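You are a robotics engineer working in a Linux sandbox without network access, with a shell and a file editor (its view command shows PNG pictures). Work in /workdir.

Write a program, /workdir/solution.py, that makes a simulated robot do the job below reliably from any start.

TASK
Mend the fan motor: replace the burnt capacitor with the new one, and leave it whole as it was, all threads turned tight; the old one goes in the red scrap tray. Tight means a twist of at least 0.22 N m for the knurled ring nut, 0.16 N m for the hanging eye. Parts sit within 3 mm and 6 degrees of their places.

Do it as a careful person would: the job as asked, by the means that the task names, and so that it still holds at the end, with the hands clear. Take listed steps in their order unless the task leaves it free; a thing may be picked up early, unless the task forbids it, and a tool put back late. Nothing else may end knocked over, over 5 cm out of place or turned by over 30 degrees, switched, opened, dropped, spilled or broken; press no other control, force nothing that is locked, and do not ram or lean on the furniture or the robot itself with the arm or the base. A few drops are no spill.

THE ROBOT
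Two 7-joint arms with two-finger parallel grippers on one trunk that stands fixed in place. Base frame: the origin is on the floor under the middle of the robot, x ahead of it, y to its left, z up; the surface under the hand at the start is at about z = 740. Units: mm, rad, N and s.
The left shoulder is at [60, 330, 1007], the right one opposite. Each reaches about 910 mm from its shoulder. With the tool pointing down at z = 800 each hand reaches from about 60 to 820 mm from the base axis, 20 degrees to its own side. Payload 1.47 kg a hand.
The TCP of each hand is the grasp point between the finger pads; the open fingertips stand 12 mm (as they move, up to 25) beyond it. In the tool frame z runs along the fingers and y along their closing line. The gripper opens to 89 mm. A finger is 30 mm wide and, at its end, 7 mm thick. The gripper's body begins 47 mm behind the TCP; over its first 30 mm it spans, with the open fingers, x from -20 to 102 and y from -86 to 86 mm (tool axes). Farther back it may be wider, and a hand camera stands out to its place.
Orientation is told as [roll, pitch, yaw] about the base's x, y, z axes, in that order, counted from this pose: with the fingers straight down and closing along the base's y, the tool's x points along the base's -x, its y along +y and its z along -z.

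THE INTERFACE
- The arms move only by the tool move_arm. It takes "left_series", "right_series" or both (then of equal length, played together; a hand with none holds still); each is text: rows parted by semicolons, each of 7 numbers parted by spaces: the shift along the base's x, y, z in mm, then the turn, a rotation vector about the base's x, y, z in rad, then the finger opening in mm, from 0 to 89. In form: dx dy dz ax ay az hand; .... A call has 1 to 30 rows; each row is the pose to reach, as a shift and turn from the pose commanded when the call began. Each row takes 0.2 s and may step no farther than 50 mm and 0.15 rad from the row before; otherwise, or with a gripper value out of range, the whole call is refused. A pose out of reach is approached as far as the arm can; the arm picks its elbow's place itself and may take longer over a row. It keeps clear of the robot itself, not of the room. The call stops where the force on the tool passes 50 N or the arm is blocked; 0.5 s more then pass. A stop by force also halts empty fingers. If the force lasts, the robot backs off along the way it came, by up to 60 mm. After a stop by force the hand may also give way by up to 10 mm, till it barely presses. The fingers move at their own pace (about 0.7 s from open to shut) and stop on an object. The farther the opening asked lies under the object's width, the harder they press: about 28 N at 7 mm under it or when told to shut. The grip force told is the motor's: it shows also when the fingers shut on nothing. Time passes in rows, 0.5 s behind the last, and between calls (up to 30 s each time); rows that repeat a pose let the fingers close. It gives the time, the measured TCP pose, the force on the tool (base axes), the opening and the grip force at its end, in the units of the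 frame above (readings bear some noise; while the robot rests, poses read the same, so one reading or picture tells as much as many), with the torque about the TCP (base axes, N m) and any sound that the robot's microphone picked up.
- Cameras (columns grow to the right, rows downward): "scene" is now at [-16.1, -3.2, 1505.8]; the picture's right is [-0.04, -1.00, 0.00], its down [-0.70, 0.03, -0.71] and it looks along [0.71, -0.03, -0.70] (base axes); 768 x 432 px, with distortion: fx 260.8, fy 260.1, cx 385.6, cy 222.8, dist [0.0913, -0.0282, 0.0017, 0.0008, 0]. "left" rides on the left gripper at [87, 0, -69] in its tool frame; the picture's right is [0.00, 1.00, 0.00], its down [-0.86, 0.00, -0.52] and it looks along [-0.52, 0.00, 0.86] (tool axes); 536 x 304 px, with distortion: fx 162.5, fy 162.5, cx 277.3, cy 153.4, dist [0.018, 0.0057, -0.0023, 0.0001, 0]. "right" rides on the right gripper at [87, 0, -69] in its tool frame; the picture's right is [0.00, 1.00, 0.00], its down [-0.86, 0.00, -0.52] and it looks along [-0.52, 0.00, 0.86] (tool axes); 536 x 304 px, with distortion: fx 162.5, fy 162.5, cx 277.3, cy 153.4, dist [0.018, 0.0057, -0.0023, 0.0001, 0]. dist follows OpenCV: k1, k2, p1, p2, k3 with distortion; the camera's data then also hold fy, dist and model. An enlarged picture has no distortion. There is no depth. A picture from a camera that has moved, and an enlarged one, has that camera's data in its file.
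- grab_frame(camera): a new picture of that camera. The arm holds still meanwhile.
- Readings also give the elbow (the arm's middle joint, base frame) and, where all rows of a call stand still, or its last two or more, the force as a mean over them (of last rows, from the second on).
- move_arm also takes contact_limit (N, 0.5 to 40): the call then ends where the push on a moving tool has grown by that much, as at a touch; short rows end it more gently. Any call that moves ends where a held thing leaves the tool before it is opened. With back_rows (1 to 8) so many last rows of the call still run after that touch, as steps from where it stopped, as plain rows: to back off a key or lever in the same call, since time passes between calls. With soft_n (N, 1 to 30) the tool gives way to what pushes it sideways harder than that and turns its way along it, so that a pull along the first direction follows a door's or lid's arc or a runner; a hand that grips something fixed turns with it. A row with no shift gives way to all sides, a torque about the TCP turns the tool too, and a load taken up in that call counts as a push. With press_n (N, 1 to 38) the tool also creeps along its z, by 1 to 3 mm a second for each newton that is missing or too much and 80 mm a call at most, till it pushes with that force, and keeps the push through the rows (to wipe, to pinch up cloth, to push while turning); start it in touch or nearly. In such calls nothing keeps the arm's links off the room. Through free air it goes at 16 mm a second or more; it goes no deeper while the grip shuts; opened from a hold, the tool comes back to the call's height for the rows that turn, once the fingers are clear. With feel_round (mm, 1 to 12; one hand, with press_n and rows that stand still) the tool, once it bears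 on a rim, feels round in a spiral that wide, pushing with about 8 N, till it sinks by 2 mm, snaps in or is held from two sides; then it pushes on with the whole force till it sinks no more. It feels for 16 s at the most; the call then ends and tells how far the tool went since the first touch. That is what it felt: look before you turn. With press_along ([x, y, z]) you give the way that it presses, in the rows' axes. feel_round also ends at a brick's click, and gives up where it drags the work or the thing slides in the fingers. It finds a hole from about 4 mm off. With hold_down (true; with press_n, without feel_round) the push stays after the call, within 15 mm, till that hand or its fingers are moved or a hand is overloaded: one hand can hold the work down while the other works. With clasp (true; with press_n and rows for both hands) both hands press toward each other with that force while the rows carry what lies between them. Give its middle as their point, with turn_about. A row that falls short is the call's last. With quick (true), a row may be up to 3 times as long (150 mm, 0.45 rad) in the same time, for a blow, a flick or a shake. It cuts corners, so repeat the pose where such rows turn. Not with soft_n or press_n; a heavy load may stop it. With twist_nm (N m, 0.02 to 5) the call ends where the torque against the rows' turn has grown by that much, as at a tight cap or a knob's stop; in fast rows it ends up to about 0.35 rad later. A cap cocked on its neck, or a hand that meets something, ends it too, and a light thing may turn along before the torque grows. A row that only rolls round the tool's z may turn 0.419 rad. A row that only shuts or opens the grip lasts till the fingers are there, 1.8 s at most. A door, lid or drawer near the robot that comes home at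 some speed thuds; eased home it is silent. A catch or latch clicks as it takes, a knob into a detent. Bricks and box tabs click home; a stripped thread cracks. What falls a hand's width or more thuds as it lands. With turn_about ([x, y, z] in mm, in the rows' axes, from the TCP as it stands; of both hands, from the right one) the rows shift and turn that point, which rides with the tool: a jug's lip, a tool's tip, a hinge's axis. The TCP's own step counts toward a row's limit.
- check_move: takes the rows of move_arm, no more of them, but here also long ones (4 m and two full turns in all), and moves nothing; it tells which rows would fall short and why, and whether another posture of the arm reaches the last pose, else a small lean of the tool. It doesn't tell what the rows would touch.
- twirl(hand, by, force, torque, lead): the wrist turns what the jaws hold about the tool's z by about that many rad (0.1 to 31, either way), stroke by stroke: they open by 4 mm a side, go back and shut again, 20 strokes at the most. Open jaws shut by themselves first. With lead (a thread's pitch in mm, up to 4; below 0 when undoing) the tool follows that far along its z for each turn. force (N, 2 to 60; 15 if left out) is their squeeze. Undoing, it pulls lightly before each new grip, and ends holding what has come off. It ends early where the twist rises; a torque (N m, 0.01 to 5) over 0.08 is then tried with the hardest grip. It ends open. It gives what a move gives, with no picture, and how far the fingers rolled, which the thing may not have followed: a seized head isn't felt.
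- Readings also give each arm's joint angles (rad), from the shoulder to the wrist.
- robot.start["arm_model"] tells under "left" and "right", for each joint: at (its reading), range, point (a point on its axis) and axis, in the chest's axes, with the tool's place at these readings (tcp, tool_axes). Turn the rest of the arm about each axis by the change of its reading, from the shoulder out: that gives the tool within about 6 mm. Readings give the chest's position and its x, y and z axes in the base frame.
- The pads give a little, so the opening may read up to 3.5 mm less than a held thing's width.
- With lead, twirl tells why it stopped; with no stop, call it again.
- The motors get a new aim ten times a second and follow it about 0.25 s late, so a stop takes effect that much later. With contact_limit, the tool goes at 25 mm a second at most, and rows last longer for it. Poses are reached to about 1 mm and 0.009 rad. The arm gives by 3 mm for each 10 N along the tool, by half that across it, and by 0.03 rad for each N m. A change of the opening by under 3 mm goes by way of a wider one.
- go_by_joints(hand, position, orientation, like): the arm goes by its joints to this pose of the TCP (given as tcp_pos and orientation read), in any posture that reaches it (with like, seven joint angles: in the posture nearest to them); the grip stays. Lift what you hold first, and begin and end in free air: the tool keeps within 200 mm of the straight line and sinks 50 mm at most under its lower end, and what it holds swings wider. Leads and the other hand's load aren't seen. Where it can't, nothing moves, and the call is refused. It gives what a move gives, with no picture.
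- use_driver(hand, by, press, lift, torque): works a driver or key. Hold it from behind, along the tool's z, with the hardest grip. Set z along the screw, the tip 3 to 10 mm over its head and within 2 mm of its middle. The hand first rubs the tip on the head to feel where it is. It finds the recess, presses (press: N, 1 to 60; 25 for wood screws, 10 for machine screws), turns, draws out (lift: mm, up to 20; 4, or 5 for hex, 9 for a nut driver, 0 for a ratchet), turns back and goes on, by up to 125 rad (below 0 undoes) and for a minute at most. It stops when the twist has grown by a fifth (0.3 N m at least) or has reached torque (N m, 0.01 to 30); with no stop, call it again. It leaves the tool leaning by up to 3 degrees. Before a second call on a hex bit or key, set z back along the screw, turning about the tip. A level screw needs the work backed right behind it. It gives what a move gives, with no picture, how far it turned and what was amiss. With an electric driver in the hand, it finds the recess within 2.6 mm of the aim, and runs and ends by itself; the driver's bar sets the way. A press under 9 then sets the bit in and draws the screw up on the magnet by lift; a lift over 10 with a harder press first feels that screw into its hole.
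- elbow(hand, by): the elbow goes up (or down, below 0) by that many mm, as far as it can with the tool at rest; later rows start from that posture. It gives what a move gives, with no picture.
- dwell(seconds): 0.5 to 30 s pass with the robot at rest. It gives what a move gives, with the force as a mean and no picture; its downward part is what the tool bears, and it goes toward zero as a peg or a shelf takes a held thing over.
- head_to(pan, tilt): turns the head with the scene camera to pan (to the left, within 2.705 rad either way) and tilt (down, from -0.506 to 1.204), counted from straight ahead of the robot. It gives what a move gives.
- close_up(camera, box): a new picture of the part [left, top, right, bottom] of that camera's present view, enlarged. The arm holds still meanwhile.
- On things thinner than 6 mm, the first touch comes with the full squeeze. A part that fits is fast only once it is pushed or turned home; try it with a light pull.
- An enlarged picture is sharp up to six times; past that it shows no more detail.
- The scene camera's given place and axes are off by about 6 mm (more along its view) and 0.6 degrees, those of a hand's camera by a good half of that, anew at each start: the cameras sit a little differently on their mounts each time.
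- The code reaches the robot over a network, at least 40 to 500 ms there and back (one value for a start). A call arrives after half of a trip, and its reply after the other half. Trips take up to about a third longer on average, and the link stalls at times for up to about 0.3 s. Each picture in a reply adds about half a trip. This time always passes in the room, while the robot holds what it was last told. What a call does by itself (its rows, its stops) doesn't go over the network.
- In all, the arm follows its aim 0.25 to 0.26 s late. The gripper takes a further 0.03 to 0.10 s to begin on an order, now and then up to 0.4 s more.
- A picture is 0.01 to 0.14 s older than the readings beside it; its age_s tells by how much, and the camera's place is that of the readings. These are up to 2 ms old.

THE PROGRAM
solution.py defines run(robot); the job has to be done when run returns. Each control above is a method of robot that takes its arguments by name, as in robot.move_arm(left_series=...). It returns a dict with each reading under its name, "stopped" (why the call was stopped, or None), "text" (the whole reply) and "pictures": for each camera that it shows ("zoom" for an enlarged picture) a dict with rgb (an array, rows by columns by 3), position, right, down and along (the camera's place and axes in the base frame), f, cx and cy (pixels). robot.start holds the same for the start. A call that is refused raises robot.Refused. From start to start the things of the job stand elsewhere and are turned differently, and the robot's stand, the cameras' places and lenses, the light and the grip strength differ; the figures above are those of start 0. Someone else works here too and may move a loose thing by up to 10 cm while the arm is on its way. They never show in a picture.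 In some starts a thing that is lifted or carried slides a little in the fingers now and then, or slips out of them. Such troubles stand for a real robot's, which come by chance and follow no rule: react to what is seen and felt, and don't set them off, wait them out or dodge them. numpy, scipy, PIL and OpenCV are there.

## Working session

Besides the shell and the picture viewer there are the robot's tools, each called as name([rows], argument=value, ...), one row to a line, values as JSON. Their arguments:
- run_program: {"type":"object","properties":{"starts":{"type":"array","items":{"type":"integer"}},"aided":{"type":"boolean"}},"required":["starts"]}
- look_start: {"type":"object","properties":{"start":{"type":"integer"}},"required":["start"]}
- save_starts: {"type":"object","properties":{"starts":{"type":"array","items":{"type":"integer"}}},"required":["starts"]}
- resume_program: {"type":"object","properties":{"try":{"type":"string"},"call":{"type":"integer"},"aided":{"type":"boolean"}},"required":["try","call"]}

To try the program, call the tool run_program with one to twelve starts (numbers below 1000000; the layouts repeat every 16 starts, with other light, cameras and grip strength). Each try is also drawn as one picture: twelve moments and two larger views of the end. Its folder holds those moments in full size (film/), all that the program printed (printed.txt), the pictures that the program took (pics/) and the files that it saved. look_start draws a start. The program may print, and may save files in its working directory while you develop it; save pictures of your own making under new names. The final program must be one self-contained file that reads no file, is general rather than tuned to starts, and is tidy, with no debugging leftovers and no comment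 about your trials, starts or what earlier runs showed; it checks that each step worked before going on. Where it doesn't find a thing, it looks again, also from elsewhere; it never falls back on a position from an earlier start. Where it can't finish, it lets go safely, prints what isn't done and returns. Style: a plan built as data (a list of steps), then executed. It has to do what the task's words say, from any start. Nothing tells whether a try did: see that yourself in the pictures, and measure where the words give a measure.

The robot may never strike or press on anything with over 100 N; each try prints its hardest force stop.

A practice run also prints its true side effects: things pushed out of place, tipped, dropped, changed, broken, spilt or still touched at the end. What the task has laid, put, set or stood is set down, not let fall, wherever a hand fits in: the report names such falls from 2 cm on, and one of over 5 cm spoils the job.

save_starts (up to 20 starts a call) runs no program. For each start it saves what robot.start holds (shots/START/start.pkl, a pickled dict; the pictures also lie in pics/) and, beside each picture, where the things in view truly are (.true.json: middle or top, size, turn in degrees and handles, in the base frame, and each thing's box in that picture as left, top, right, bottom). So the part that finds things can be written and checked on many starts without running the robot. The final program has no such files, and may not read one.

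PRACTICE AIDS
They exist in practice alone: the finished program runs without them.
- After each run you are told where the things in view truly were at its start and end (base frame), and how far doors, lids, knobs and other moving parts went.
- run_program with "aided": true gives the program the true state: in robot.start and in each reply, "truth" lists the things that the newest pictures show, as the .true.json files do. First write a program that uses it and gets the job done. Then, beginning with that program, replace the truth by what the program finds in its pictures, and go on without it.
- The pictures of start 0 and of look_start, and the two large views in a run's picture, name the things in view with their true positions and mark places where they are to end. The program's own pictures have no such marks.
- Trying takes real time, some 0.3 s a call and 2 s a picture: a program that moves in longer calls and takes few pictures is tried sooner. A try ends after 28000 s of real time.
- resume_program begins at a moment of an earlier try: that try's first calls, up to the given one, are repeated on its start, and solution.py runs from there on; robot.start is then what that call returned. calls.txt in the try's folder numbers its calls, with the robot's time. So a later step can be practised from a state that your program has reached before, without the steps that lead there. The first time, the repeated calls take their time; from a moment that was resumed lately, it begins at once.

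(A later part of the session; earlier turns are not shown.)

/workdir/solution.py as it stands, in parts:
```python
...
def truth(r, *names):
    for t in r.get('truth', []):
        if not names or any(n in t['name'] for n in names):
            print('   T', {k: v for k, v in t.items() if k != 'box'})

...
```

run_program(starts=[0,1,2,3,4,5,6,7,8,9,10,11], aided=true)

```text
start 0: the program ran to its end; ended at 98 s after 89 calls; force stops 0; side effects: none; picture: runs/012_start0/film.png
truly, at the start (base frame, mm): canopy middle [700.0, 150.0, 840.0], turned -90.0 degrees; new capacitor middle [556.0, 76.0, 754.0], turned -96.0 degrees; knurled ring nut middle [700.0, 150.0, 884.0], turned -90.0 degrees; hanging eye middle [700.0, 150.0, 920.0], turned -90.0 degrees; fan scrap tray top [730.0, -210.0, 744.0], turned -90.0 degrees
truly, at the end (base frame, mm): canopy middle [700.0, 150.0, 840.0], turned -90.0 degrees; new capacitor middle [556.0, 76.0, 754.0], turned -96.0 degrees; knurled ring nut middle [700.0, 150.0, 884.0], turned -90.0 degrees; hanging eye middle [700.0, 150.0, 920.0], turned -90.0 degrees; fan scrap tray top [730.0, -210.0, 744.0], turned -90.0 degrees; red scrap tray middle [730.0, -210.0, 755.0], turned -90.0 degrees; leaflet middle [963.0, 70.0, 873.0], turned -105.0 degrees
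left hand would fall short: row 1 (row 1: the arm is stretched; short by 229.0 mm and 0.0 rad; no clear posture reaches the last pose from here)
{'stopped': None, 'text': 'left hand would fall short: row 1, 2 (row 1: joint 7 at its end (1 is at the shoulder); short by 133.0 mm and 0.471 rad; another posture of the arm reaches the last pose)', 'left hand would fall short': 'row 1, 2 (row 1: joint 7 at its end (1 is at the shoulder); short by 133.0 mm and 0.471 rad; another posture of the arm reaches the last pose)', 'truth': [{'name': 'canopy', 'centre': [700.0, 150.0, 840.0], 'size': [119.0, 119.0, 76.0], 'yaw': -90.0, 'tilt': 0, 'foot_top_z': [802.0, 878.0]}, {'name': 'new capacitor', 'centre': [556.0, 76.0, 754.0], 'size': [38.0, 18.0, 28.0], 'yaw': -96.0, 'tilt': 0, 'foot_top_z': [740.0, 768.0]}, {'name': 'knurled ring nut', 'centre': [700.0, 150.0, 884.0], 'size': [36.0, 36.0, 12.0], 'yaw': -90.0, 'tilt': 0, 'foot_top_z': [878.0, 890.0]}, {'name': 'hanging eye', 'centre': [700.0, 150.0, 920.0], 'size': [41.0, 22.0, 52.0], 'yaw': -90.0, 'tilt': 0, 'foot_top_z': [894.0, 947.0]}, {'name': 'fan scrap tray', 'top': [730.0, -210.0, 744.0], 'size': [124.0, 94.0], 'yaw': -90.0}], 'pictures': {}}
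every row is in reach
0 off [-0.8  0.1 -3.8] tilt 0 op 37.8 gf 28.0 
1 off [-0.4  1.8 -2.8] tilt 1 op 37.6 gf 28.0 
2 off [-0.3  2.5 -0.9] tilt 0 op 38.1 gf 27.8 
3 off [-0.3 -1.6 -0.2] tilt 0 op 38.0 gf 27.8 
4 off [-1.2 -0.7 -3.2] tilt 0 op 37.8 gf 27.8 
5 off [ 0.8  1.  -0.2] tilt 0 op 38.0 gf 27.5

start 1: the program ran to its end; ended at 100 s after 86 calls; force stops 0; side effects: none; picture: runs/012_start1/film.png
truly, at the start (base frame, mm): canopy middle [600.0, 150.0, 840.0], turned -90.0 degrees; new capacitor middle [496.0, -126.0, 754.0], turned -133.0 degrees; knurled ring nut middle [600.0, 150.0, 884.0], turned -90.0 degrees; hanging eye middle [600.0, 150.0, 920.0], turned -90.0 degrees; fan scrap tray top [642.0, -92.0, 744.0], turned 92.0 degrees
truly, at the end (base frame, mm): canopy middle [600.0, 150.0, 840.0], turned -90.0 degrees; new capacitor middle [497.0, -128.0, 754.0], turned -132.0 degrees; knurled ring nut middle [600.0, 150.0, 884.0], turned -90.0 degrees; hanging eye middle [600.0, 150.0, 920.0], turned -90.0 degrees; fan scrap tray top [642.0, -92.0, 744.0], turned 92.0 degrees; red scrap tray middle [642.0, -92.0, 755.0], turned 92.0 degrees
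0 off [-1.1  1.  -1. ] tilt 0 op 37.9 gf 27.8 
1 off [-0.2  0.1  0.1] tilt 0 op 37.9 gf 27.9 
2 off [ 0.4 -0.1 -0.7] tilt 0 op 38.1 gf 27.7 
3 off [ 1.1  0.4 -0.1] tilt 0 op 37.8 gf 28.2 
4 off [-1.3 -0.3 -0.2] tilt 0 op 37.9 gf 27.8 
5 off [ 0.9  1.  -0.1] tilt 0 op 37.9 gf 27.9

start 2: the program ran to its end; ended at 45 s after 44 calls; force stops 0; side effects: none; picture: runs/012_start2/film.png
truly, at the start (base frame, mm): canopy middle [600.0, 50.0, 840.0], turned -90.0 degrees; new capacitor middle [685.0, -113.0, 754.0], turned -58.0 degrees; knurled ring nut middle [600.0, 50.0, 884.0], turned -90.0 degrees; hanging eye middle [600.0, 50.0, 920.0], turned -90.0 degrees; fan scrap tray top [501.0, -200.0, 744.0], turned 177.0 degrees
truly, at the end (base frame, mm): canopy middle [600.0, 50.0, 840.0], turned -90.0 degrees; new capacitor middle [685.0, -113.0, 754.0], turned -58.0 degrees; knurled ring nut middle [600.0, 50.0, 884.0], turned -90.0 degrees; hanging eye middle [600.0, 50.0, 920.0], turned -90.0 degrees; fan scrap tray top [501.0, -200.0, 744.0], turned 177.0 degrees; red scrap tray middle [501.0, -200.0, 755.0], turned 177.0 degrees
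LOST 0 1.1 [ 370.2 -172.7 1099.3] None 22.8
0 off [  2.3  -0.8 -72.1] tilt 0 op 0.3 gf 22.8 [685.0, -113.0, 754.0]
LOST 1 1.2 [ 380.4 -170.3 1118.2] None 21.2
1 off [  1.   -0.9 -47.1] tilt 0 op 0.2 gf 21.2 [685.0, -113.0, 754.0]
LOST 2 1.1 [ 380.7 -170.  1116.3] None 21.4
2 off [ -0.7  -1.8 -67.1] tilt 0 op 0.1 gf 21.4 [685.0, -113.0, 754.0]
LOST 3 1.2 [ 378.9 -170.6 1124.1] None 21.2
3 off [  1.5   1.7 -72.4] tilt 0 op 0.2 gf 21.2 [685.0, -113.0, 754.0]
LOST 4 1.1 [ 380.  -169.5 1121.3] None 21.5
4 off [ -0.3  -1.6 -71.8] tilt 0 op 0.0 gf 21.5 [685.0, -113.0, 754.0]
LOST 5 1.2 [ 380.7 -170.1 1121.4] None 20.8
5 off [ -0.4   1.5 -71.3] tilt 0 op 0.2 gf 20.8 [685.0, -113.0, 754.0]

start 3: the program ran to its end; ended at 40 s after 44 calls; force stops 0; side effects: none; picture: runs/012_start3/film.png
truly, at the start (base frame, mm): canopy middle [700.0, 100.0, 840.0], turned -90.0 degrees; new capacitor middle [590.0, -130.0, 754.0], turned -142.0 degrees; knurled ring nut middle [700.0, 100.0, 884.0], turned -90.0 degrees; hanging eye middle [700.0, 100.0, 920.0], turned -90.0 degrees; fan scrap tray top [730.0, -260.0, 744.0], turned -90.0 degrees
truly, at the end (base frame, mm): canopy middle [700.0, 100.0, 840.0], turned -90.0 degrees; new capacitor middle [590.0, -130.0, 754.0], turned -142.0 degrees; knurled ring nut middle [700.0, 100.0, 884.0], turned -90.0 degrees; hanging eye middle [700.0, 100.0, 920.0], turned -90.0 degrees; fan scrap tray top [730.0, -260.0, 744.0], turned -90.0 degrees
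LOST 0 1.0 [ 387.  -165.8 1083. ] None 22.8
0 off [  0.3   0.2 -71.5] tilt 0 op 0.0 gf 22.8 [590.0, -130.0, 754.0]
LOST 1 1.0 [ 394.6 -164.6 1104.5] None 20.5
1 off [  0.8  -0.5 -70.6] tilt 0 op 0.0 gf 20.5 [590.0, -130.0, 754.0]
LOST 2 1.1 [ 397.8 -163.7 1099.3] None 21.2
2 off [ -1.2  -0.4 -47.7] tilt 0 op 0.0 gf 21.2 [590.0, -130.0, 754.0]
LOST 3 1.0 [ 397.4 -163.6 1108.6] None 21.0
3 off [  0.5  -0.9 -39.6] tilt 0 op 0.0 gf 21.0 [590.0, -130.0, 754.0]
LOST 4 1.0 [ 395.8 -163.7 1125.4] None 22.1
4 off [  1.5  -0.8 -70.6] tilt 0 op 0.0 gf 22.1 [590.0, -130.0, 754.0]
LOST 5 1.0 [ 392.8 -164.3 1106.5] None 20.5
5 off [  2.1   0.2 -70.6] tilt 0 op 0.0 gf 20.5 [590.0, -130.0, 754.0]

start 4: the program ran to its end; ended at 106 s after 86 calls; force stops 0; side effects: none; picture: runs/012_start4/film.png
truly, at the start (base frame, mm): canopy middle [600.0, 250.0, 840.0], turned -90.0 degrees; new capacitor middle [600.0, 50.0, 754.0], turned 164.0 degrees; knurled ring nut middle [600.0, 250.0, 884.0], turned -90.0 degrees; hanging eye middle [600.0, 250.0, 920.0], turned -90.0 degrees; fan scrap tray top [560.0, -54.0, 744.0], turned -180.0 degrees
truly, at the end (base frame, mm): canopy middle [600.0, 250.0, 840.0], turned -90.0 degrees; new capacitor middle [601.0, 50.0, 754.0], turned 165.0 degrees; knurled ring nut middle [600.0, 250.0, 884.0], turned -90.0 degrees; hanging eye middle [600.0, 250.0, 920.0], turned -90.0 degrees; fan scrap tray top [560.0, -54.0, 744.0], turned -180.0 degrees; red scrap tray middle [560.0, -54.0, 755.0], turned -180.0 degrees; leaflet middle [824.0, 318.0, 873.0], turned -77.0 degrees
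0 off [-0.8  0.7 -7.7] tilt 0 op 38.2 gf 28.2 
1 off [ 1.  -0.2 -0.8] tilt 0 op 37.9 gf 27.8 
2 off [-1.   1.9 -0.5] tilt 0 op 38.1 gf 28.0 
3 off [ 0.5 -0.8 -0.4] tilt 0 op 38.1 gf 28.1 
4 off [-1.   0.4 -0.2] tilt 0 op 38.0 gf 27.6 
5 off [ 0.8  0.6 -0.5] tilt 0 op 38.1 gf 27.6

start 5: the program ran to its end; ended at 92 s after 86 calls; force stops 0; side effects: none; picture: runs/012_start5/film.png
truly, at the start (base frame, mm): canopy middle [600.0, 200.0, 840.0], turned -90.0 degrees; new capacitor middle [480.0, 43.0, 754.0], turned 42.0 degrees; knurled ring nut middle [600.0, 200.0, 884.0], turned -90.0 degrees; hanging eye middle [600.0, 200.0, 920.0], turned -90.0 degrees; fan scrap tray top [630.0, -160.0, 744.0], turned -90.0 degrees
truly, at the end (base frame, mm): canopy middle [600.0, 200.0, 840.0], turned -90.0 degrees; new capacitor middle [479.0, 43.0, 754.0], turned 41.0 degrees; knurled ring nut middle [600.0, 200.0, 884.0], turned -90.0 degrees; hanging eye middle [600.0, 200.0, 920.0], turned -90.0 degrees; fan scrap tray top [630.0, -160.0, 744.0], turned -90.0 degrees; red scrap tray middle [630.0, -160.0, 755.0], turned -90.0 degrees
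0 off [-0.7  0.3  0.2] tilt 0 op 38.0 gf 27.8 
1 off [-0.2  0.6  0.1] tilt 0 op 38.0 gf 27.8 
2 off [-0.6  0.7 -0.3] tilt 0 op 37.9 gf 27.2 
3 off [-1.   0.1 -0.2] tilt 0 op 37.9 gf 27.0 
4 off [-0.5  0.9  0.2] tilt 0 op 38.1 gf 28.0 
5 off [-0.2 -0.3 -0.1] tilt 0 op 38.0 gf 27.6

start 6: the program ran to its end; ended at 111 s after 86 calls; force stops 0; side effects: none; picture: runs/012_start6/film.png
truly, at the start (base frame, mm): canopy middle [650.0, 250.0, 840.0], turned -90.0 degrees; new capacitor middle [451.0, 196.0, 754.0], turned -114.0 degrees; knurled ring nut middle [650.0, 250.0, 884.0], turned -90.0 degrees; hanging eye middle [650.0, 250.0, 920.0], turned -90.0 degrees; fan scrap tray top [654.0, 11.0, 744.0], turned -126.0 degrees
truly, at the end (base frame, mm): canopy middle [650.0, 250.0, 840.0], turned -90.0 degrees; new capacitor middle [452.0, 195.0, 754.0], turned -114.0 degrees; knurled ring nut middle [650.0, 250.0, 884.0], turned -90.0 degrees; hanging eye middle [650.0, 250.0, 920.0], turned -90.0 degrees; fan scrap tray top [654.0, 11.0, 744.0], turned -126.0 degrees; red scrap tray middle [654.0, 11.0, 755.0], turned -126.0 degrees; leaflet middle [900.0, 271.0, 873.0], turned -105.0 degrees
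0 off [-0.7  0.9 -0.2] tilt 0 op 37.7 gf 27.8 
1 off [-0.4  0.4 -0.1] tilt 0 op 37.8 gf 28.1 
2 off [-0.4 -0.4  0. ] tilt 0 op 37.8 gf 28.1 
3 off [-0.4  1.6 -0.3] tilt 0 op 38.1 gf 27.5 
4 off [-1.3  0.   0. ] tilt 0 op 37.8 gf 27.9 
5 off [-0.4  1.1 -1.3] tilt 0 op 38.1 gf 27.6

start 7: the program ran to its end; ended at 91 s after 86 calls; force stops 0; side effects: none; picture: runs/012_start7/film.png
truly, at the start (base frame, mm): canopy middle [600.0, 200.0, 840.0], turned -90.0 degrees; new capacitor middle [390.0, 156.0, 754.0], turned -159.0 degrees; knurled ring nut middle [600.0, 200.0, 884.0], turned -90.0 degrees; hanging eye middle [600.0, 200.0, 920.0], turned -90.0 degrees; fan scrap tray top [630.0, -160.0, 744.0], turned -90.0 degrees
truly, at the end (base frame, mm): canopy middle [600.0, 200.0, 840.0], turned -90.0 degrees; new capacitor middle [391.0, 156.0, 754.0], turned -159.0 degrees; knurled ring nut middle [600.0, 200.0, 884.0], turned -90.0 degrees; hanging eye middle [600.0, 200.0, 920.0], turned -90.0 degrees; fan scrap tray top [630.0, -160.0, 744.0], turned -90.0 degrees; red scrap tray middle [630.0, -160.0, 755.0], turned -90.0 degrees
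0 off [-1.1 -0.7 -0.4] tilt 0 op 37.8 gf 28.5 
1 off [ 0.6  0.4 -0.4] tilt 0 op 38.2 gf 27.3 
2 off [-1.6 -0.7 -0.7] tilt 0 op 38.0 gf 28.4 
3 off [-0.4  0.4 -0.7] tilt 0 op 37.9 gf 27.7 
4 off [-1.6 -0.8 -0.1] tilt 0 op 37.9 gf 28.1 
5 off [-1.  -0.1 -0.9] tilt 0 op 38.0 gf 27.7

start 8: the program ran to its end; ended at 43 s after 44 calls; force stops 0; side effects: none; picture: runs/012_start8/film.png
truly, at the start (base frame, mm): canopy middle [600.0, 150.0, 840.0], turned -90.0 degrees; new capacitor middle [675.0, -12.0, 754.0], turned -18.0 degrees; knurled ring nut middle [600.0, 150.0, 884.0], turned -90.0 degrees; hanging eye middle [600.0, 150.0, 920.0], turned -90.0 degrees; fan scrap tray top [630.0, -210.0, 744.0], turned -90.0 degrees
truly, at the end (base frame, mm): canopy middle [600.0, 150.0, 840.0], turned -90.0 degrees; new capacitor middle [675.0, -12.0, 754.0], turned -18.0 degrees; knurled ring nut middle [600.0, 150.0, 884.0], turned -90.0 degrees; hanging eye middle [600.0, 150.0, 920.0], turned -90.0 degrees; fan scrap tray top [630.0, -210.0, 744.0], turned -90.0 degrees; red scrap tray middle [630.0, -210.0, 755.0], turned -90.0 degrees
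LOST 0 1.2 [ 443.8  -77.1 1057.5] None 22.9
0 off [  1.1   3.  -71.5] tilt 0 op 0.1 gf 22.9 [675.0, -12.0, 754.0]
LOST 1 1.7 [ 448.5  -71.3 1041. ] None 21.1
1 off [  0.   -3.4 -71.9] tilt 0 op 0.0 gf 21.1 [675.0, -12.0, 754.0]
LOST 2 1.0 [ 454.3  -69.8 1028.9] None 21.1
2 off [ -0.6  -2.6 -72.4] tilt 0 op 0.2 gf 21.1 [675.0, -12.0, 754.0]
LOST 3 1.0 [ 462.1  -72.9 1037.2] None 21.1
3 off [ -1.7   1.7 -71.7] tilt 0 op 0.0 gf 21.1 [675.0, -12.0, 754.0]
LOST 4 1.0 [ 458.6  -74.3 1002.8] None 21.0
4 off [  1.3  -3.6 -69.9] tilt 0 op 0.0 gf 21.0 [675.0, -12.0, 754.0]
LOST 5 1.1 [ 467.9  -73.6 1010.9] None 21.0
5 off [  0.2   0.5 -71.5] tilt 0 op 0.0 gf 21.0 [675.0, -12.0, 754.0]

start 9: the program ran to its end; ended at 39 s after 44 calls; force stops 0; side effects: none; picture: runs/012_start9/film.png
truly, at the start (base frame, mm): canopy middle [650.0, 200.0, 840.0], turned -90.0 degrees; new capacitor middle [703.0, -18.0, 754.0], turned -9.0 degrees; knurled ring nut middle [650.0, 200.0, 884.0], turned -90.0 degrees; hanging eye middle [650.0, 200.0, 920.0], turned -90.0 degrees; fan scrap tray top [680.0, -160.0, 744.0], turned -90.0 degrees
truly, at the end (base frame, mm): canopy middle [650.0, 200.0, 840.0], turned -90.0 degrees; new capacitor middle [703.0, -18.0, 754.0], turned -9.0 degrees; knurled ring nut middle [650.0, 200.0, 884.0], turned -90.0 degrees; hanging eye middle [650.0, 200.0, 920.0], turned -90.0 degrees; fan scrap tray top [680.0, -160.0, 744.0], turned -90.0 degrees; red scrap tray middle [680.0, -160.0, 755.0], turned -90.0 degrees
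LOST 0 1.0 [ 406.4  -86.1 1085.2] None 22.7
0 off [  1.5  -0.8 -70.1] tilt 0 op 0.0 gf 22.7 [703.0, -18.0, 754.0]
LOST 1 1.0 [ 437.6  -83.5 1080.5] None 20.4
1 off [  0.8   2.9 -69.8] tilt 0 op 0.0 gf 20.4 [703.0, -18.0, 754.0]
LOST 2 1.0 [ 439.6  -84.8 1064.8] None 21.0
2 off [ -0.4   2.  -70.7] tilt 0 op 0.0 gf 21.0 [703.0, -18.0, 754.0]
LOST 3 1.0 [ 442.6  -85.3 1062.5] None 21.8
3 off [ -0.1  -0.5 -71.7] tilt 0 op 0.0 gf 21.8 [703.0, -18.0, 754.0]
LOST 4 1.0 [ 445.1  -84.8 1043.8] None 21.4
4 off [ -0.2  -1.  -69.8] tilt 0 op 0.0 gf 21.4 [703.0, -18.0, 754.0]
LOST 5 1.0 [ 450.6  -87.1 1057.8] None 21.4
5 off [  0.7   3.2 -69.7] tilt 0 op 0.0 gf 21.4 [703.0, -18.0, 754.0]

start 10: the program ran to its end; ended at 92 s after 86 calls; force stops 0; side effects: none; picture: runs/012_start10/film.png
truly, at the start (base frame, mm): canopy middle [700.0, 300.0, 840.0], turned -90.0 degrees; new capacitor middle [583.0, 229.0, 754.0], turned -73.0 degrees; knurled ring nut middle [700.0, 300.0, 884.0], turned -90.0 degrees; hanging eye middle [700.0, 300.0, 920.0], turned -90.0 degrees; fan scrap tray top [569.0, 72.0, 744.0], turned 140.0 degrees
truly, at the end (base frame, mm): canopy middle [700.0, 300.0, 840.0], turned -90.0 degrees; new capacitor middle [581.0, 228.0, 754.0], turned -82.0 degrees; knurled ring nut middle [700.0, 300.0, 884.0], turned -90.0 degrees; hanging eye middle [700.0, 300.0, 920.0], turned -90.0 degrees; fan scrap tray top [569.0, 72.0, 744.0], turned 140.0 degrees; red scrap tray middle [569.0, 72.0, 755.0], turned 140.0 degrees; leaflet middle [918.0, 200.0, 873.0], turned -96.0 degrees
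0 off [-0.3 -1.5 -0.3] tilt 1 op 37.7 gf 28.5 
1 off [-1.2  0.3  0. ] tilt 0 op 38.1 gf 28.0 
2 off [-1.1 -1.3  0.4] tilt 1 op 37.9 gf 27.9 
3 off [-0.4 -0.7 -0.4] tilt 0 op 38.0 gf 28.0 
4 off [-0.3  1.5  0.1] tilt 0 op 38.1 gf 27.5 
5 off [-0.2  0.1  0.5] tilt 0 op 38.0 gf 27.5

start 11: the program ran to its end; ended at 102 s after 86 calls; force stops 0; side effects: none; picture: runs/012_start11/film.png
truly, at the start (base frame, mm): canopy middle [600.0, 250.0, 840.0], turned -90.0 degrees; new capacitor middle [464.0, 359.0, 754.0], turned 61.0 degrees; knurled ring nut middle [600.0, 250.0, 884.0], turned -90.0 degrees; hanging eye middle [600.0, 250.0, 920.0], turned -90.0 degrees; fan scrap tray top [630.0, -110.0, 744.0], turned -90.0 degrees
truly, at the end (base frame, mm): canopy middle [600.0, 250.0, 840.0], turned -90.0 degrees; new capacitor middle [466.0, 359.0, 754.0], turned 61.0 degrees; knurled ring nut middle [600.0, 250.0, 884.0], turned -90.0 degrees; hanging eye middle [600.0, 250.0, 920.0], turned -90.0 degrees; fan scrap tray top [630.0, -110.0, 744.0], turned -90.0 degrees; leaflet middle [850.0, 191.0, 873.0], turned -79.0 degrees
0 off [-0.6  0.4  0.1] tilt 0 op 37.9 gf 27.7 
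1 off [-0.2 -0.1 -0.1] tilt 0 op 38.2 gf 27.6 
2 off [-0.5  0.   0. ] tilt 0 op 37.8 gf 28.1 
3 off [-1.   0.6  0. ] tilt 0 op 37.8 gf 28.1 
4 off [-0.7  0.2 -0.1] tilt 0 op 38.0 gf 27.7 
5 off [ 0.2 -0.1 -0.2] tilt 0 op 38.1 gf 28.2
```

```bash
cd /workdir; for d in $(ls -d runs/* | tail -12); do echo $d; cat $d/printed.txt | cut -c1-420 | grep -v 'tilt [01] op 3[78]' ; done
```

```text
runs/012_start0
left hand would fall short: row 1 (row 1: the arm is stretched; short by 229.0 mm and 0.0 rad; no clear posture reaches the last pose from here)
{'stopped': None, 'text': 'left hand would fall short: row 1, 2 (row 1: joint 7 at its end (1 is at the shoulder); short by 133.0 mm and 0.471 rad; another posture of the arm reaches the last pose)', 'left hand would fall short': 'row 1, 2 (row 1: joint 7 at its end (1 is at the shoulder); short by 133.0 mm and 0.471 rad; another posture of the arm reaches the last pose)', 'truth': [{'name': 'canopy', 'centre': [700.
every row is in reach
runs/012_start1
runs/012_start10
runs/012_start11
runs/012_start2
LOST 0 1.1 [ 370.2 -172.7 1099.3] None 22.8
0 off [  2.3  -0.8 -72.1] tilt 0 op 0.3 gf 22.8 [685.0, -113.0, 754.0]
LOST 1 1.2 [ 380.4 -170.3 1118.2] None 21.2
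1 off [  1.   -0.9 -47.1] tilt 0 op 0.2 gf 21.2 [685.0, -113.0, 754.0]
LOST 2 1.1 [ 380.7 -170.  1116.3] None 21.4
2 off [ -0.7  -1.8 -67.1] tilt 0 op 0.1 gf 21.4 [685.0, -113.0, 754.0]
LOST 3 1.2 [ 378.9 -170.6 1124.1] None 21.2
3 off [  1.5   1.7 -72.4] tilt 0 op 0.2 gf 21.2 [685.0, -113.0, 754.0]
LOST 4 1.1 [ 380.  -169.5 1121.3] None 21.5
4 off [ -0.3  -1.6 -71.8] tilt 0 op 0.0 gf 21.5 [685.0, -113.0, 754.0]
LOST 5 1.2 [ 380.7 -170.1 1121.4] None 20.8
5 off [ -0.4   1.5 -71.3] tilt 0 op 0.2 gf 20.8 [685.0, -113.0, 754.0]
runs/012_start3
LOST 0 1.0 [ 387.  -165.8 1083. ] None 22.8
0 off [  0.3   0.2 -71.5] tilt 0 op 0.0 gf 22.8 [590.0, -130.0, 754.0]
LOST 1 1.0 [ 394.6 -164.6 1104.5] None 20.5
1 off [  0.8  -0.5 -70.6] tilt 0 op 0.0 gf 20.5 [590.0, -130.0, 754.0]
LOST 2 1.1 [ 397.8 -163.7 1099.3] None 21.2
2 off [ -1.2  -0.4 -47.7] tilt 0 op 0.0 gf 21.2 [590.0, -130.0, 754.0]
LOST 3 1.0 [ 397.4 -163.6 1108.6] None 21.0
3 off [  0.5  -0.9 -39.6] tilt 0 op 0.0 gf 21.0 [590.0, -130.0, 754.0]
LOST 4 1.0 [ 395.8 -163.7 1125.4] None 22.1
4 off [  1.5  -0.8 -70.6] tilt 0 op 0.0 gf 22.1 [590.0, -130.0, 754.0]
LOST 5 1.0 [ 392.8 -164.3 1106.5] None 20.5
5 off [  2.1   0.2 -70.6] tilt 0 op 0.0 gf 20.5 [590.0, -130.0, 754.0]
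runs/012_start4
runs/012_start5
runs/012_start6
runs/012_start7
runs/012_start8
LOST 0 1.2 [ 443.8  -77.1 1057.5] None 22.9
0 off [  1.1   3.  -71.5] tilt 0 op 0.1 gf 22.9 [675.0, -12.0, 754.0]
LOST 1 1.7 [ 448.5  -71.3 1041. ] None 21.1
1 off [  0.   -3.4 -71.9] tilt 0 op 0.0 gf 21.1 [675.0, -12.0, 754.0]
LOST 2 1.0 [ 454.3  -69.8 1028.9] None 21.1
2 off [ -0.6  -2.6 -72.4] tilt 0 op 0.2 gf 21.1 [675.0, -12.0, 754.0]
LOST 3 1.0 [ 462.1  -72.9 1037.2] None 21.1
3 off [ -1.7   1.7 -71.7] tilt 0 op 0.0 gf 21.1 [675.0, -12.0, 754.0]
LOST 4 1.0 [ 458.6  -74.3 1002.8] None 21.0
4 off [  1.3  -3.6 -69.9] tilt 0 op 0.0 gf 21.0 [675.0, -12.0, 754.0]
LOST 5 1.1 [ 467.9  -73.6 1010.9] None 21.0
5 off [  0.2   0.5 -71.5] tilt 0 op 0.0 gf 21.0 [675.0, -12.0, 754.0]
runs/012_start9
LOST 0 1.0 [ 406.4  -86.1 1085.2] None 22.7
0 off [  1.5  -0.8 -70.1] tilt 0 op 0.0 gf 22.7 [703.0, -18.0, 754.0]
LOST 1 1.0 [ 437.6  -83.5 1080.5] None 20.4
1 off [  0.8   2.9 -69.8] tilt 0 op 0.0 gf 20.4 [703.0, -18.0, 754.0]
LOST 2 1.0 [ 439.6  -84.8 1064.8] None 21.0
2 off [ -0.4   2.  -70.7] tilt 0 op 0.0 gf 21.0 [703.0, -18.0, 754.0]
LOST 3 1.0 [ 442.6  -85.3 1062.5] None 21.8
3 off [ -0.1  -0.5 -71.7] tilt 0 op 0.0 gf 21.8 [703.0, -18.0, 754.0]
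LOST 4 1.0 [ 445.1  -84.8 1043.8] None 21.4
4 off [ -0.2  -1.  -69.8] tilt 0 op 0.0 gf 21.4 [703.0, -18.0, 754.0]
LOST 5 1.0 [ 450.6  -87.1 1057.8] None 21.4
5 off [  0.7   3.2 -69.7] tilt 0 op 0.0 gf 21.4 [703.0, -18.0, 754.0]
```

```bash
mkdir -p /workdir/src; cd /workdir; cat > src/10_motion.py <<'EOF'
import math
import numpy as np
import cv2
from scipy.optimize import least_squares
from scipy.spatial.transform import Rotation

UP = np.array([0.0, 0.0, 1.0])
TOOL_DOWN = np.diag([-1.0, 1.0, -1.0])
SHUT = 0.0
ROLL_LIMIT = 2.9


class Trouble(Exception):
    """A step did not work out."""


class Slipped(Trouble):
    """The held part has left the fingers."""


def wrap(angle):
    return (angle + math.pi) % (2 * math.pi) - math.pi


def turn(vector):
    return Rotation.from_rotvec(vector).as_matrix()


def rot_z(angle):
    return turn([0.0, 0.0, angle])


def rot_y(angle):
    return turn([0.0, angle, 0.0])


def tool_axes(yaw, lean=0.0):
    """Tool pointing down, turned by yaw; a positive lean raises the camera side."""
    return rot_z(yaw) @ rot_y(lean) @ TOOL_DOWN


def fingertip(opening):
    """How far the fingertips stand beyond the TCP at an opening."""
    return float(np.interp(opening, [0, 10, 25, 40, 55, 70, 89], [24.3, 25.2, 25.3, 24.2, 22.1, 18.9, 12.5]))


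class Hand:
    def __init__(self, robot, side):
        self.robot, self.side = robot, side
        self.sign = 1.0 if side == "left" else -1.0
        self.shoulder = np.array([60.0, 330.0 * self.sign, 1007.0])
        self.held_width = None
        self.read(robot.start)
        self.grip = min(self.opening, 89.0)

    def read(self, reply):
        side = self.side
        self.pos = np.array(reply[side + "_tcp_pos"], float)
        self.axes = Rotation.from_euler("xyz", reply[side + "_orientation"]).as_matrix() @ TOOL_DOWN
        self.yaw = math.atan2(-self.axes[0, 1], self.axes[1, 1])
        self.opening = reply[side + "_opening"]
        self.force = np.array(reply[side + "_wrist_force"], float)
        self.torque = np.array(reply[side + "_ft_torque"], float)
        self.joints = np.array(reply[side + "_joint angles"], float)
        self.stopped = reply["stopped"]
        self.heard = str(reply.get("heard", ""))

    def series(self, rows):
        return {self.side + "_series": "; ".join(" ".join(f"{v:.4f}" for v in row) for row in rows)}

    def play(self, rows, **options):
        self.read(self.robot.move_arm(**self.series([[*row, self.grip] for row in rows]), **options))

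    def shift(self, delta, step=40.0, rest=0, **options):
        delta = np.asarray(delta, float)
        count = min(max(1, math.ceil(np.linalg.norm(delta) / step)), 30 - rest)
        rows = [[*(delta * k / count), 0, 0, 0] for k in range(1, count + 1)]
        self.play(rows + rows[-1:] * rest, **options)

    def roll(self, angle, rise=0.0, step=0.41, rest=0, **options):
        count = min(max(1, math.ceil(abs(angle) / step)), 30 - rest)
        rows = [[0, 0, rise * k / count, 0, 0, angle * k / count] for k in range(1, count + 1)]
        self.play(rows + rows[-1:] * rest, **options)

    def set_grip(self, opening):
        self.grip = opening
        self.play([[0] * 6])

    def roll_at(self, pos, swing):
        """Expected angle of the last joint after a move to pos with a change of yaw."""
        here, there = self.pos - self.shoulder, np.asarray(pos) - self.shoulder
        bearing = wrap(math.atan2(there[1], there[0]) - math.atan2(here[1], here[0]))
        return self.joints[6] + self.sign * (swing - bearing)

    def go(self, pos, yaw=None, lean=0.0, grip=None, step=45.0):
        pos = np.asarray(pos, float)
        if grip is not None:
            self.grip = grip
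        swing = 0.0 if yaw is None else wrap(yaw - self.yaw)
        swing = min((swing + k * 2 * math.pi for k in (-1, 0, 1)), key=lambda s: abs(self.roll_at(pos, s) + 0.25))
        goal = tool_axes(self.yaw + swing, lean)
        for left in range(math.ceil(abs(swing) / 3.0 + 1e-6), 0, -1):
            part = swing / left
            swing -= part
            tilt = Rotation.from_matrix(rot_z(-part - swing) @ goal @ self.axes.T).as_rotvec() / left
            delta = (pos - self.pos) / left
            count = max(1, math.ceil(np.linalg.norm(delta) / step), math.ceil(math.hypot(part, np.linalg.norm(tilt)) / 0.14))
            self.play([[*(delta * t), *Rotation.from_matrix(rot_z(part * t) @ turn(tilt * t)).as_rotvec()]
                       for t in np.arange(1, count + 1) / count])
        if self.stopped or np.linalg.norm(pos - self.pos) > 12:
            raise Trouble(f"{self.side} hand fell short of {np.round(pos)} {self.pos} {self.stopped}")

    def settle(self, pos, yaw=None, lean=0.0, within=0.5, tries=3):
        goal = tool_axes(self.yaw if yaw is None else yaw, lean)
        for _ in range(tries):
            error = np.asarray(pos, float) - self.pos
            twist = Rotation.from_matrix(goal @ self.axes.T).as_rotvec()
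            if max(np.abs(error[:2]).max(), abs(error[2]) / 1.5) < within and np.abs(twist).max() < 0.012:
                break
            self.play([[*(0.8 * error), *(0.8 * twist)]])
EOF
cat > dev/log.py <<'EOF'

import pickle, traceback
class Logged:
    """Dev harness: logs every call to a file."""
    def __init__(self, robot):
        self._r = robot; self.start = robot.start; self.Refused = robot.Refused
        self._f = open('log.txt', 'w'); self._n = 0; self.truth = {}; self.records = []; self.last = robot.start
        self._note(robot.start)
    def _note(self, r):
        for t in r.get('truth', []) or []: self.truth[t['name']] = t
    def say(self, *a):
        print('   #', *a, file=self._f, flush=True)
    def __getattr__(self, name):
        fn = getattr(self._r, name)
        def call(**kw):
            self._n += 1
            try: r = fn(**kw)
            except Exception as e:
                print(self._n, name, 'REFUSED', e, file=self._f, flush=True); raise
            s = 'right' if ('right_series' in kw or kw.get('hand') == 'right') else 'left'
            k2 = {k: v for k, v in kw.items() if not k.endswith('_series')}
            rows = kw.get(s + '_series', '').split(';')
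            last = ' '.join(f'{float(v):.3g}' for v in rows[-1].split())
            if s + '_tcp_pos' in r:
                self.last = r
                print(f"{self._n} t={r['time']} {s[0]} {name if name != 'move_arm' else ''}[{len(rows)}: {last}]{k2 or ''} p={r[s+'_tcp_pos']} o={r[s+'_orientation']} F={r[s+'_wrist_force']} T={r[s+'_ft_torque']} op={r[s+'_opening']} j7={r[s+'_joint angles'][6]:.2f}",
                      ('STOP ' + r['stopped'][:90].replace('(left hand): ', '').replace('stopped in ', '').replace('the force on the tool ', '')[:48]) if r['stopped'] else '',
                      [l[:160] for l in r['text'].split('\n') if not l.startswith(('left', 'right', 'chest', 'head', 'time', 'stop'))] or '', file=self._f, flush=True)
            else:
                print(self._n, name, last, k2, r['text'][:200] if name == 'check_move' else '', file=self._f, flush=True)
            if r.get('pictures'):
                self._note(r)
                for key, p in r['pictures'].items():
                    self.records.append(dict(n=self._n, tag=getattr(self, 'tag', ''), camera=kw.get('camera'), pic={k: v for k, v in p.items()}, truth=r.get('truth'),
                        state={k: v for k, v in self.last.items() if k.startswith(('left', 'right', 'time'))}))
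            return r
        return call
    tag = ''
    def close(self):
        self._f.close()
        for rec in self.records:
            rec['pic']['png'] = cv2.imencode('.png', rec['pic'].pop('rgb'))[1]
        pickle.dump(self.records, open('records.pkl', 'wb'))

_run = run
def run(robot):
    global LOG
    LOG = Logged(robot)
    try:
        _run(LOG)
    except Exception:
        LOG.say(traceback.format_exc()); print(traceback.format_exc()[-300:])
    finally:
        LOG.close()
EOF
cat > dev/e10.py <<'EOF'

def hz(H, P, w=90, tag=''):
    Rm = H.axes
    d = Rm.T @ (np.array(P) - H.pos) - [87, 0, -69]
    z = d @ [-0.517, 0, 0.856]
    u, v = 277.3 + 162.5 * d[1] / z, 153.4 + 162.5 * (d @ [-0.856, 0, -0.517]) / z
    h = w * 304 / 536
    u = np.clip(u, w/2, 536 - w/2); v = np.clip(v, h/2, 304 - h/2)
    LOG.tag = tag
    r = H.robot.close_up(camera=H.side, box=[int(u - w / 2), int(v - h / 2), int(u + w / 2), int(v + h / 2)])
    return r

def tr(name):
    t = LOG.truth[name]; LOG.say(name, t['centre'], t['yaw'], t['tilt']); return t

def unscrew(L, M, z, pitch, stroke, start, opening, name):
    for k in range(14):
        L.go([*M, z], grip=opening) if False else None
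        L.settle([*M, z], tries=2)
        L.set_grip(0)
        done = 0
        if k == 0:
            for i in range(10):
                L.roll(0.08, rest=2); done += 0.08
        L.roll(stroke - done, pitch * stroke / 2 / math.pi, soft_n=2)
        z += pitch * stroke / 2 / math.pi
        L.shift([0,0,6], step=2, contact_limit=6)
        if not L.stopped:
            return z
        L.set_grip(opening)
        L.roll(-stroke)

def screw(L, M, pitch, stroke, opening, name, strip):
    for k in range(14):
        y0 = L.yaw
        L.roll(-stroke, step=0.3, press_n=4, soft_n=2, twist_nm=0.1)
        if L.stopped: break
        if k < 2:
            L.shift([0,0,5], step=2, contact_limit=5)
            hz(L, L.pos - [0,0,30], 160, 'screwing ' + name); tr(name)
            if not L.stopped: raise Trouble('not caught')
        z = L.pos[2]
        L.set_grip(opening)
        L.roll(stroke)
        L.settle([*M, z], tries=2)
        L.set_grip(0)
    hz(L, L.pos - [0,0,30], 160, 'seated ' + name); tr(name)
    if L.joints[6] < -1.5:
        z = L.pos[2]
        L.set_grip(opening); L.roll(math.pi); L.settle([*M, z], tries=2); L.set_grip(0)
    for i in range(30):
        L.roll(-0.06, rest=3)
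        if abs(L.torque[2]) > strip or 'crack' in L.heard: break
    hz(L, L.pos - [0,0,30], 160, 'tight ' + name); tr(name)

def run(robot):
    L, R = Hand(robot, 'left'), Hand(robot, 'right')
    M = np.array(robot.truth['canopy']['centre'][:2])
    mode = {(600,150): 0, (600,200): 1, (650,250): 2, (700,100): 3}[tuple(M)]
    R.go([300, -480, 1150]); L.go([300, 520, 1150])
    LOG.tag = 'scene'; robot.grab_frame(camera='scene')
    L.go([*(M - [100, 0]), 1050], yaw=0.5)
    for yaw, lean, off, z in [(0.5, 0, [-30, 0], 975), (2.0, 0, [-30, 0], 975), (3.0, 0.4, [-90, 20], 990), (3.6, 0, [-30, 0], 975), (5.0, 0, [-30, 0], 975)]:
        L.go([*(M + off), z], yaw, lean, grip=89)
        hz(L, [*M, 810], 190, 'calib')
        hz(L, [*M, 915], 110, 'eye on')
    LOG.tag = 'wide'; robot.grab_frame(camera='left')
    L.go([*M, 975], math.pi/2, grip=55)
    L.go([*M, 938], step=20)
    z = unscrew(L, M, 938, 1.25, math.pi, 0, 55, 'hanging eye')
    L.shift([0,0,18], step=6)
    hz(L, L.pos - [0,0,20], 150, 'held eye'); tr('hanging eye')
    if mode in (0, 3):
        L.settle([*M, L.pos[2]])
        L.shift([0,0,-30], step=2, contact_limit=4)
        hz(L, L.pos - [0,0,20], 150, 'held eye'); tr('hanging eye')
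        screw(L, M, 1.25, math.pi, 55, 'hanging eye', 1.5 if mode == 0 else 0.3)
        return
    P = M + [-130, 170]
    L.go([*P, 965], 1.0); L.go([*P, 800]); L.shift([0,0,-30], step=3, contact_limit=4); L.set_grip(50)
    L.go([*P, 850]); hz(L, [*P, 765], 100, 'table eye'); L.go([*P, 850], 2.6); hz(L, [*P, 765], 100, 'table eye'); tr('hanging eye')
    L.go([*P, 950]); L.go([*M, 950], 0.1, grip=52)
    hz(L, [*M, 890], 90, 'nut on')
    L.go([*M, 903.5], step=20)
    L.roll(-2.8 - L.joints[6])
    z = unscrew(L, M, 903.5, 1.5, 5.6, 0, 52, 'knurled ring nut')
    L.shift([0,0,25], step=6)
    hz(L, L.pos - [0,0,20], 150, 'held nut'); tr('knurled ring nut')
    L.settle([*M, L.pos[2]])
    L.shift([0,0,-40], step=2, contact_limit=4)
    hz(L, L.pos - [0,0,20], 150, 'held nut'); tr('knurled ring nut')
    screw(L, M, 1.5, 5.6, 52, 'knurled ring nut', 1.5 if mode == 1 else 0.35)
EOF
cat src/10_motion.py dev/e10.py dev/log.py > solution.py
```

```text
(no output)
```

run_program(starts=[1,5,6,3], aided=true)

```text
start 1: the program ran to its end; ended at 264 s after 172 calls; force stops 1, the hardest at 50 N; side effects: fan eye is still touched; picture: runs/013_start1/film.png
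truly, at the start (base frame, mm): canopy middle [600.0, 150.0, 840.0], turned -90.0 degrees; new capacitor middle [496.0, -126.0, 754.0], turned -133.0 degrees; knurled ring nut middle [600.0, 150.0, 884.0], turned -90.0 degrees; hanging eye middle [600.0, 150.0, 920.0], turned -90.0 degrees; fan scrap tray top [642.0, -92.0, 744.0], turned 92.0 degrees
truly, at the end (base frame, mm): canopy middle [600.0, 150.0, 840.0], turned -90.0 degrees; new capacitor middle [496.0, -126.0, 754.0], turned -133.0 degrees; knurled ring nut middle [600.0, 150.0, 884.0], turned -90.0 degrees; hanging eye middle [600.0, 150.0, 920.0], turned 93.0 degrees; fan scrap tray top [642.0, -92.0, 744.0], turned 92.0 degrees; leaflet middle [874.0, 278.0, 873.0], turned -82.0 degrees; red scrap tray middle [642.0, -92.0, 755.0], turned 92.0 degrees

start 5: the program ran to its end; ended at 258 s after 171 calls; force stops 0; side effects: fan ring is still touched; picture: runs/013_start5/film.png
truly, at the start (base frame, mm): canopy middle [600.0, 200.0, 840.0], turned -90.0 degrees; new capacitor middle [480.0, 43.0, 754.0], turned 42.0 degrees; knurled ring nut middle [600.0, 200.0, 884.0], turned -90.0 degrees; hanging eye middle [600.0, 200.0, 920.0], turned -90.0 degrees; fan scrap tray top [630.0, -160.0, 744.0], turned -90.0 degrees
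truly, at the end (base frame, mm): canopy middle [600.0, 200.0, 840.0], turned -90.0 degrees; new capacitor middle [480.0, 43.0, 754.0], turned 42.0 degrees; knurled ring nut middle [600.0, 200.0, 890.0], turned 74.0 degrees; hanging eye middle [470.0, 370.0, 766.0], turned -123.0 degrees; fan scrap tray top [630.0, -160.0, 744.0], turned -90.0 degrees; leaflet middle [867.0, 310.0, 873.0], turned -97.0 degrees; red scrap tray middle [630.0, -160.0, 755.0], turned -90.0 degrees
, 'knurled ring nut', 1.5 if mode == 1 else 0.35)
    ~~~~~^^^^^^^^^^^^^^^^^^^^^^^^^^^^^^^^^^^^^^^^^^^^^^^^^^^^^^^^^^^^^^^^^^^^
  File "solution.py", line 161, in screw
    if not L.stopped: raise Trouble('not caught')
                      ^^^^^^^^^^^^^^^^^^^^^^^^^^^
<run_path>.Trouble: not caught

start 6: the program ran to its end; ended at 323 s after 171 calls; force stops 0; side effects: fan ring is still touched; picture: runs/013_start6/film.png
truly, at the start (base frame, mm): canopy middle [650.0, 250.0, 840.0], turned -90.0 degrees; new capacitor middle [451.0, 196.0, 754.0], turned -114.0 degrees; knurled ring nut middle [650.0, 250.0, 884.0], turned -90.0 degrees; hanging eye middle [650.0, 250.0, 920.0], turned -90.0 degrees; fan scrap tray top [654.0, 11.0, 744.0], turned -126.0 degrees
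truly, at the end (base frame, mm): canopy middle [650.0, 250.0, 840.0], turned -90.0 degrees; new capacitor middle [451.0, 196.0, 754.0], turned -114.0 degrees; knurled ring nut middle [650.0, 250.0, 890.0], turned 75.0 degrees; hanging eye middle [520.0, 420.0, 766.0], turned -123.0 degrees; fan scrap tray top [654.0, 11.0, 744.0], turned -126.0 degrees; leaflet middle [900.0, 271.0, 873.0], turned -105.0 degrees; red scrap tray middle [654.0, 11.0, 755.0], turned -126.0 degrees
, 'knurled ring nut', 1.5 if mode == 1 else 0.35)
    ~~~~~^^^^^^^^^^^^^^^^^^^^^^^^^^^^^^^^^^^^^^^^^^^^^^^^^^^^^^^^^^^^^^^^^^^^
  File "solution.py", line 161, in screw
    if not L.stopped: raise Trouble('not caught')
                      ^^^^^^^^^^^^^^^^^^^^^^^^^^^
<run_path>.Trouble: not caught

start 3: the program ran to its end; ended at 92 s after 56 calls; force stops 0; side effects: fan eye is still touched; picture: runs/013_start3/film.png
truly, at the start (base frame, mm): canopy middle [700.0, 100.0, 840.0], turned -90.0 degrees; new capacitor middle [590.0, -130.0, 754.0], turned -142.0 degrees; knurled ring nut middle [700.0, 100.0, 884.0], turned -90.0 degrees; hanging eye middle [700.0, 100.0, 920.0], turned -90.0 degrees; fan scrap tray top [730.0, -260.0, 744.0], turned -90.0 degrees
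truly, at the end (base frame, mm): canopy middle [700.0, 100.0, 840.0], turned -90.0 degrees; new capacitor middle [590.0, -130.0, 754.0], turned -142.0 degrees; knurled ring nut middle [700.0, 100.0, 884.0], turned -90.0 degrees; hanging eye middle [700.0, 100.0, 921.0], turned 90.0 degrees; fan scrap tray top [730.0, -260.0, 744.0], turned -90.0 degrees; leaflet middle [978.0, 54.0, 873.0], turned -86.0 degrees; red scrap tray middle [730.0, -260.0, 755.0], turned -90.0 degrees
.pi, 55, 'hanging eye', 1.5 if mode == 0 else 0.3)
    ~~~~~^^^^^^^^^^^^^^^^^^^^^^^^^^^^^^^^^^^^^^^^^^^^^^^^^^^^^^^^^^^^^^^^^^^
  File "solution.py", line 161, in screw
    if not L.stopped: raise Trouble('not caught')
                      ^^^^^^^^^^^^^^^^^^^^^^^^^^^
<run_path>.Trouble: not caught
```

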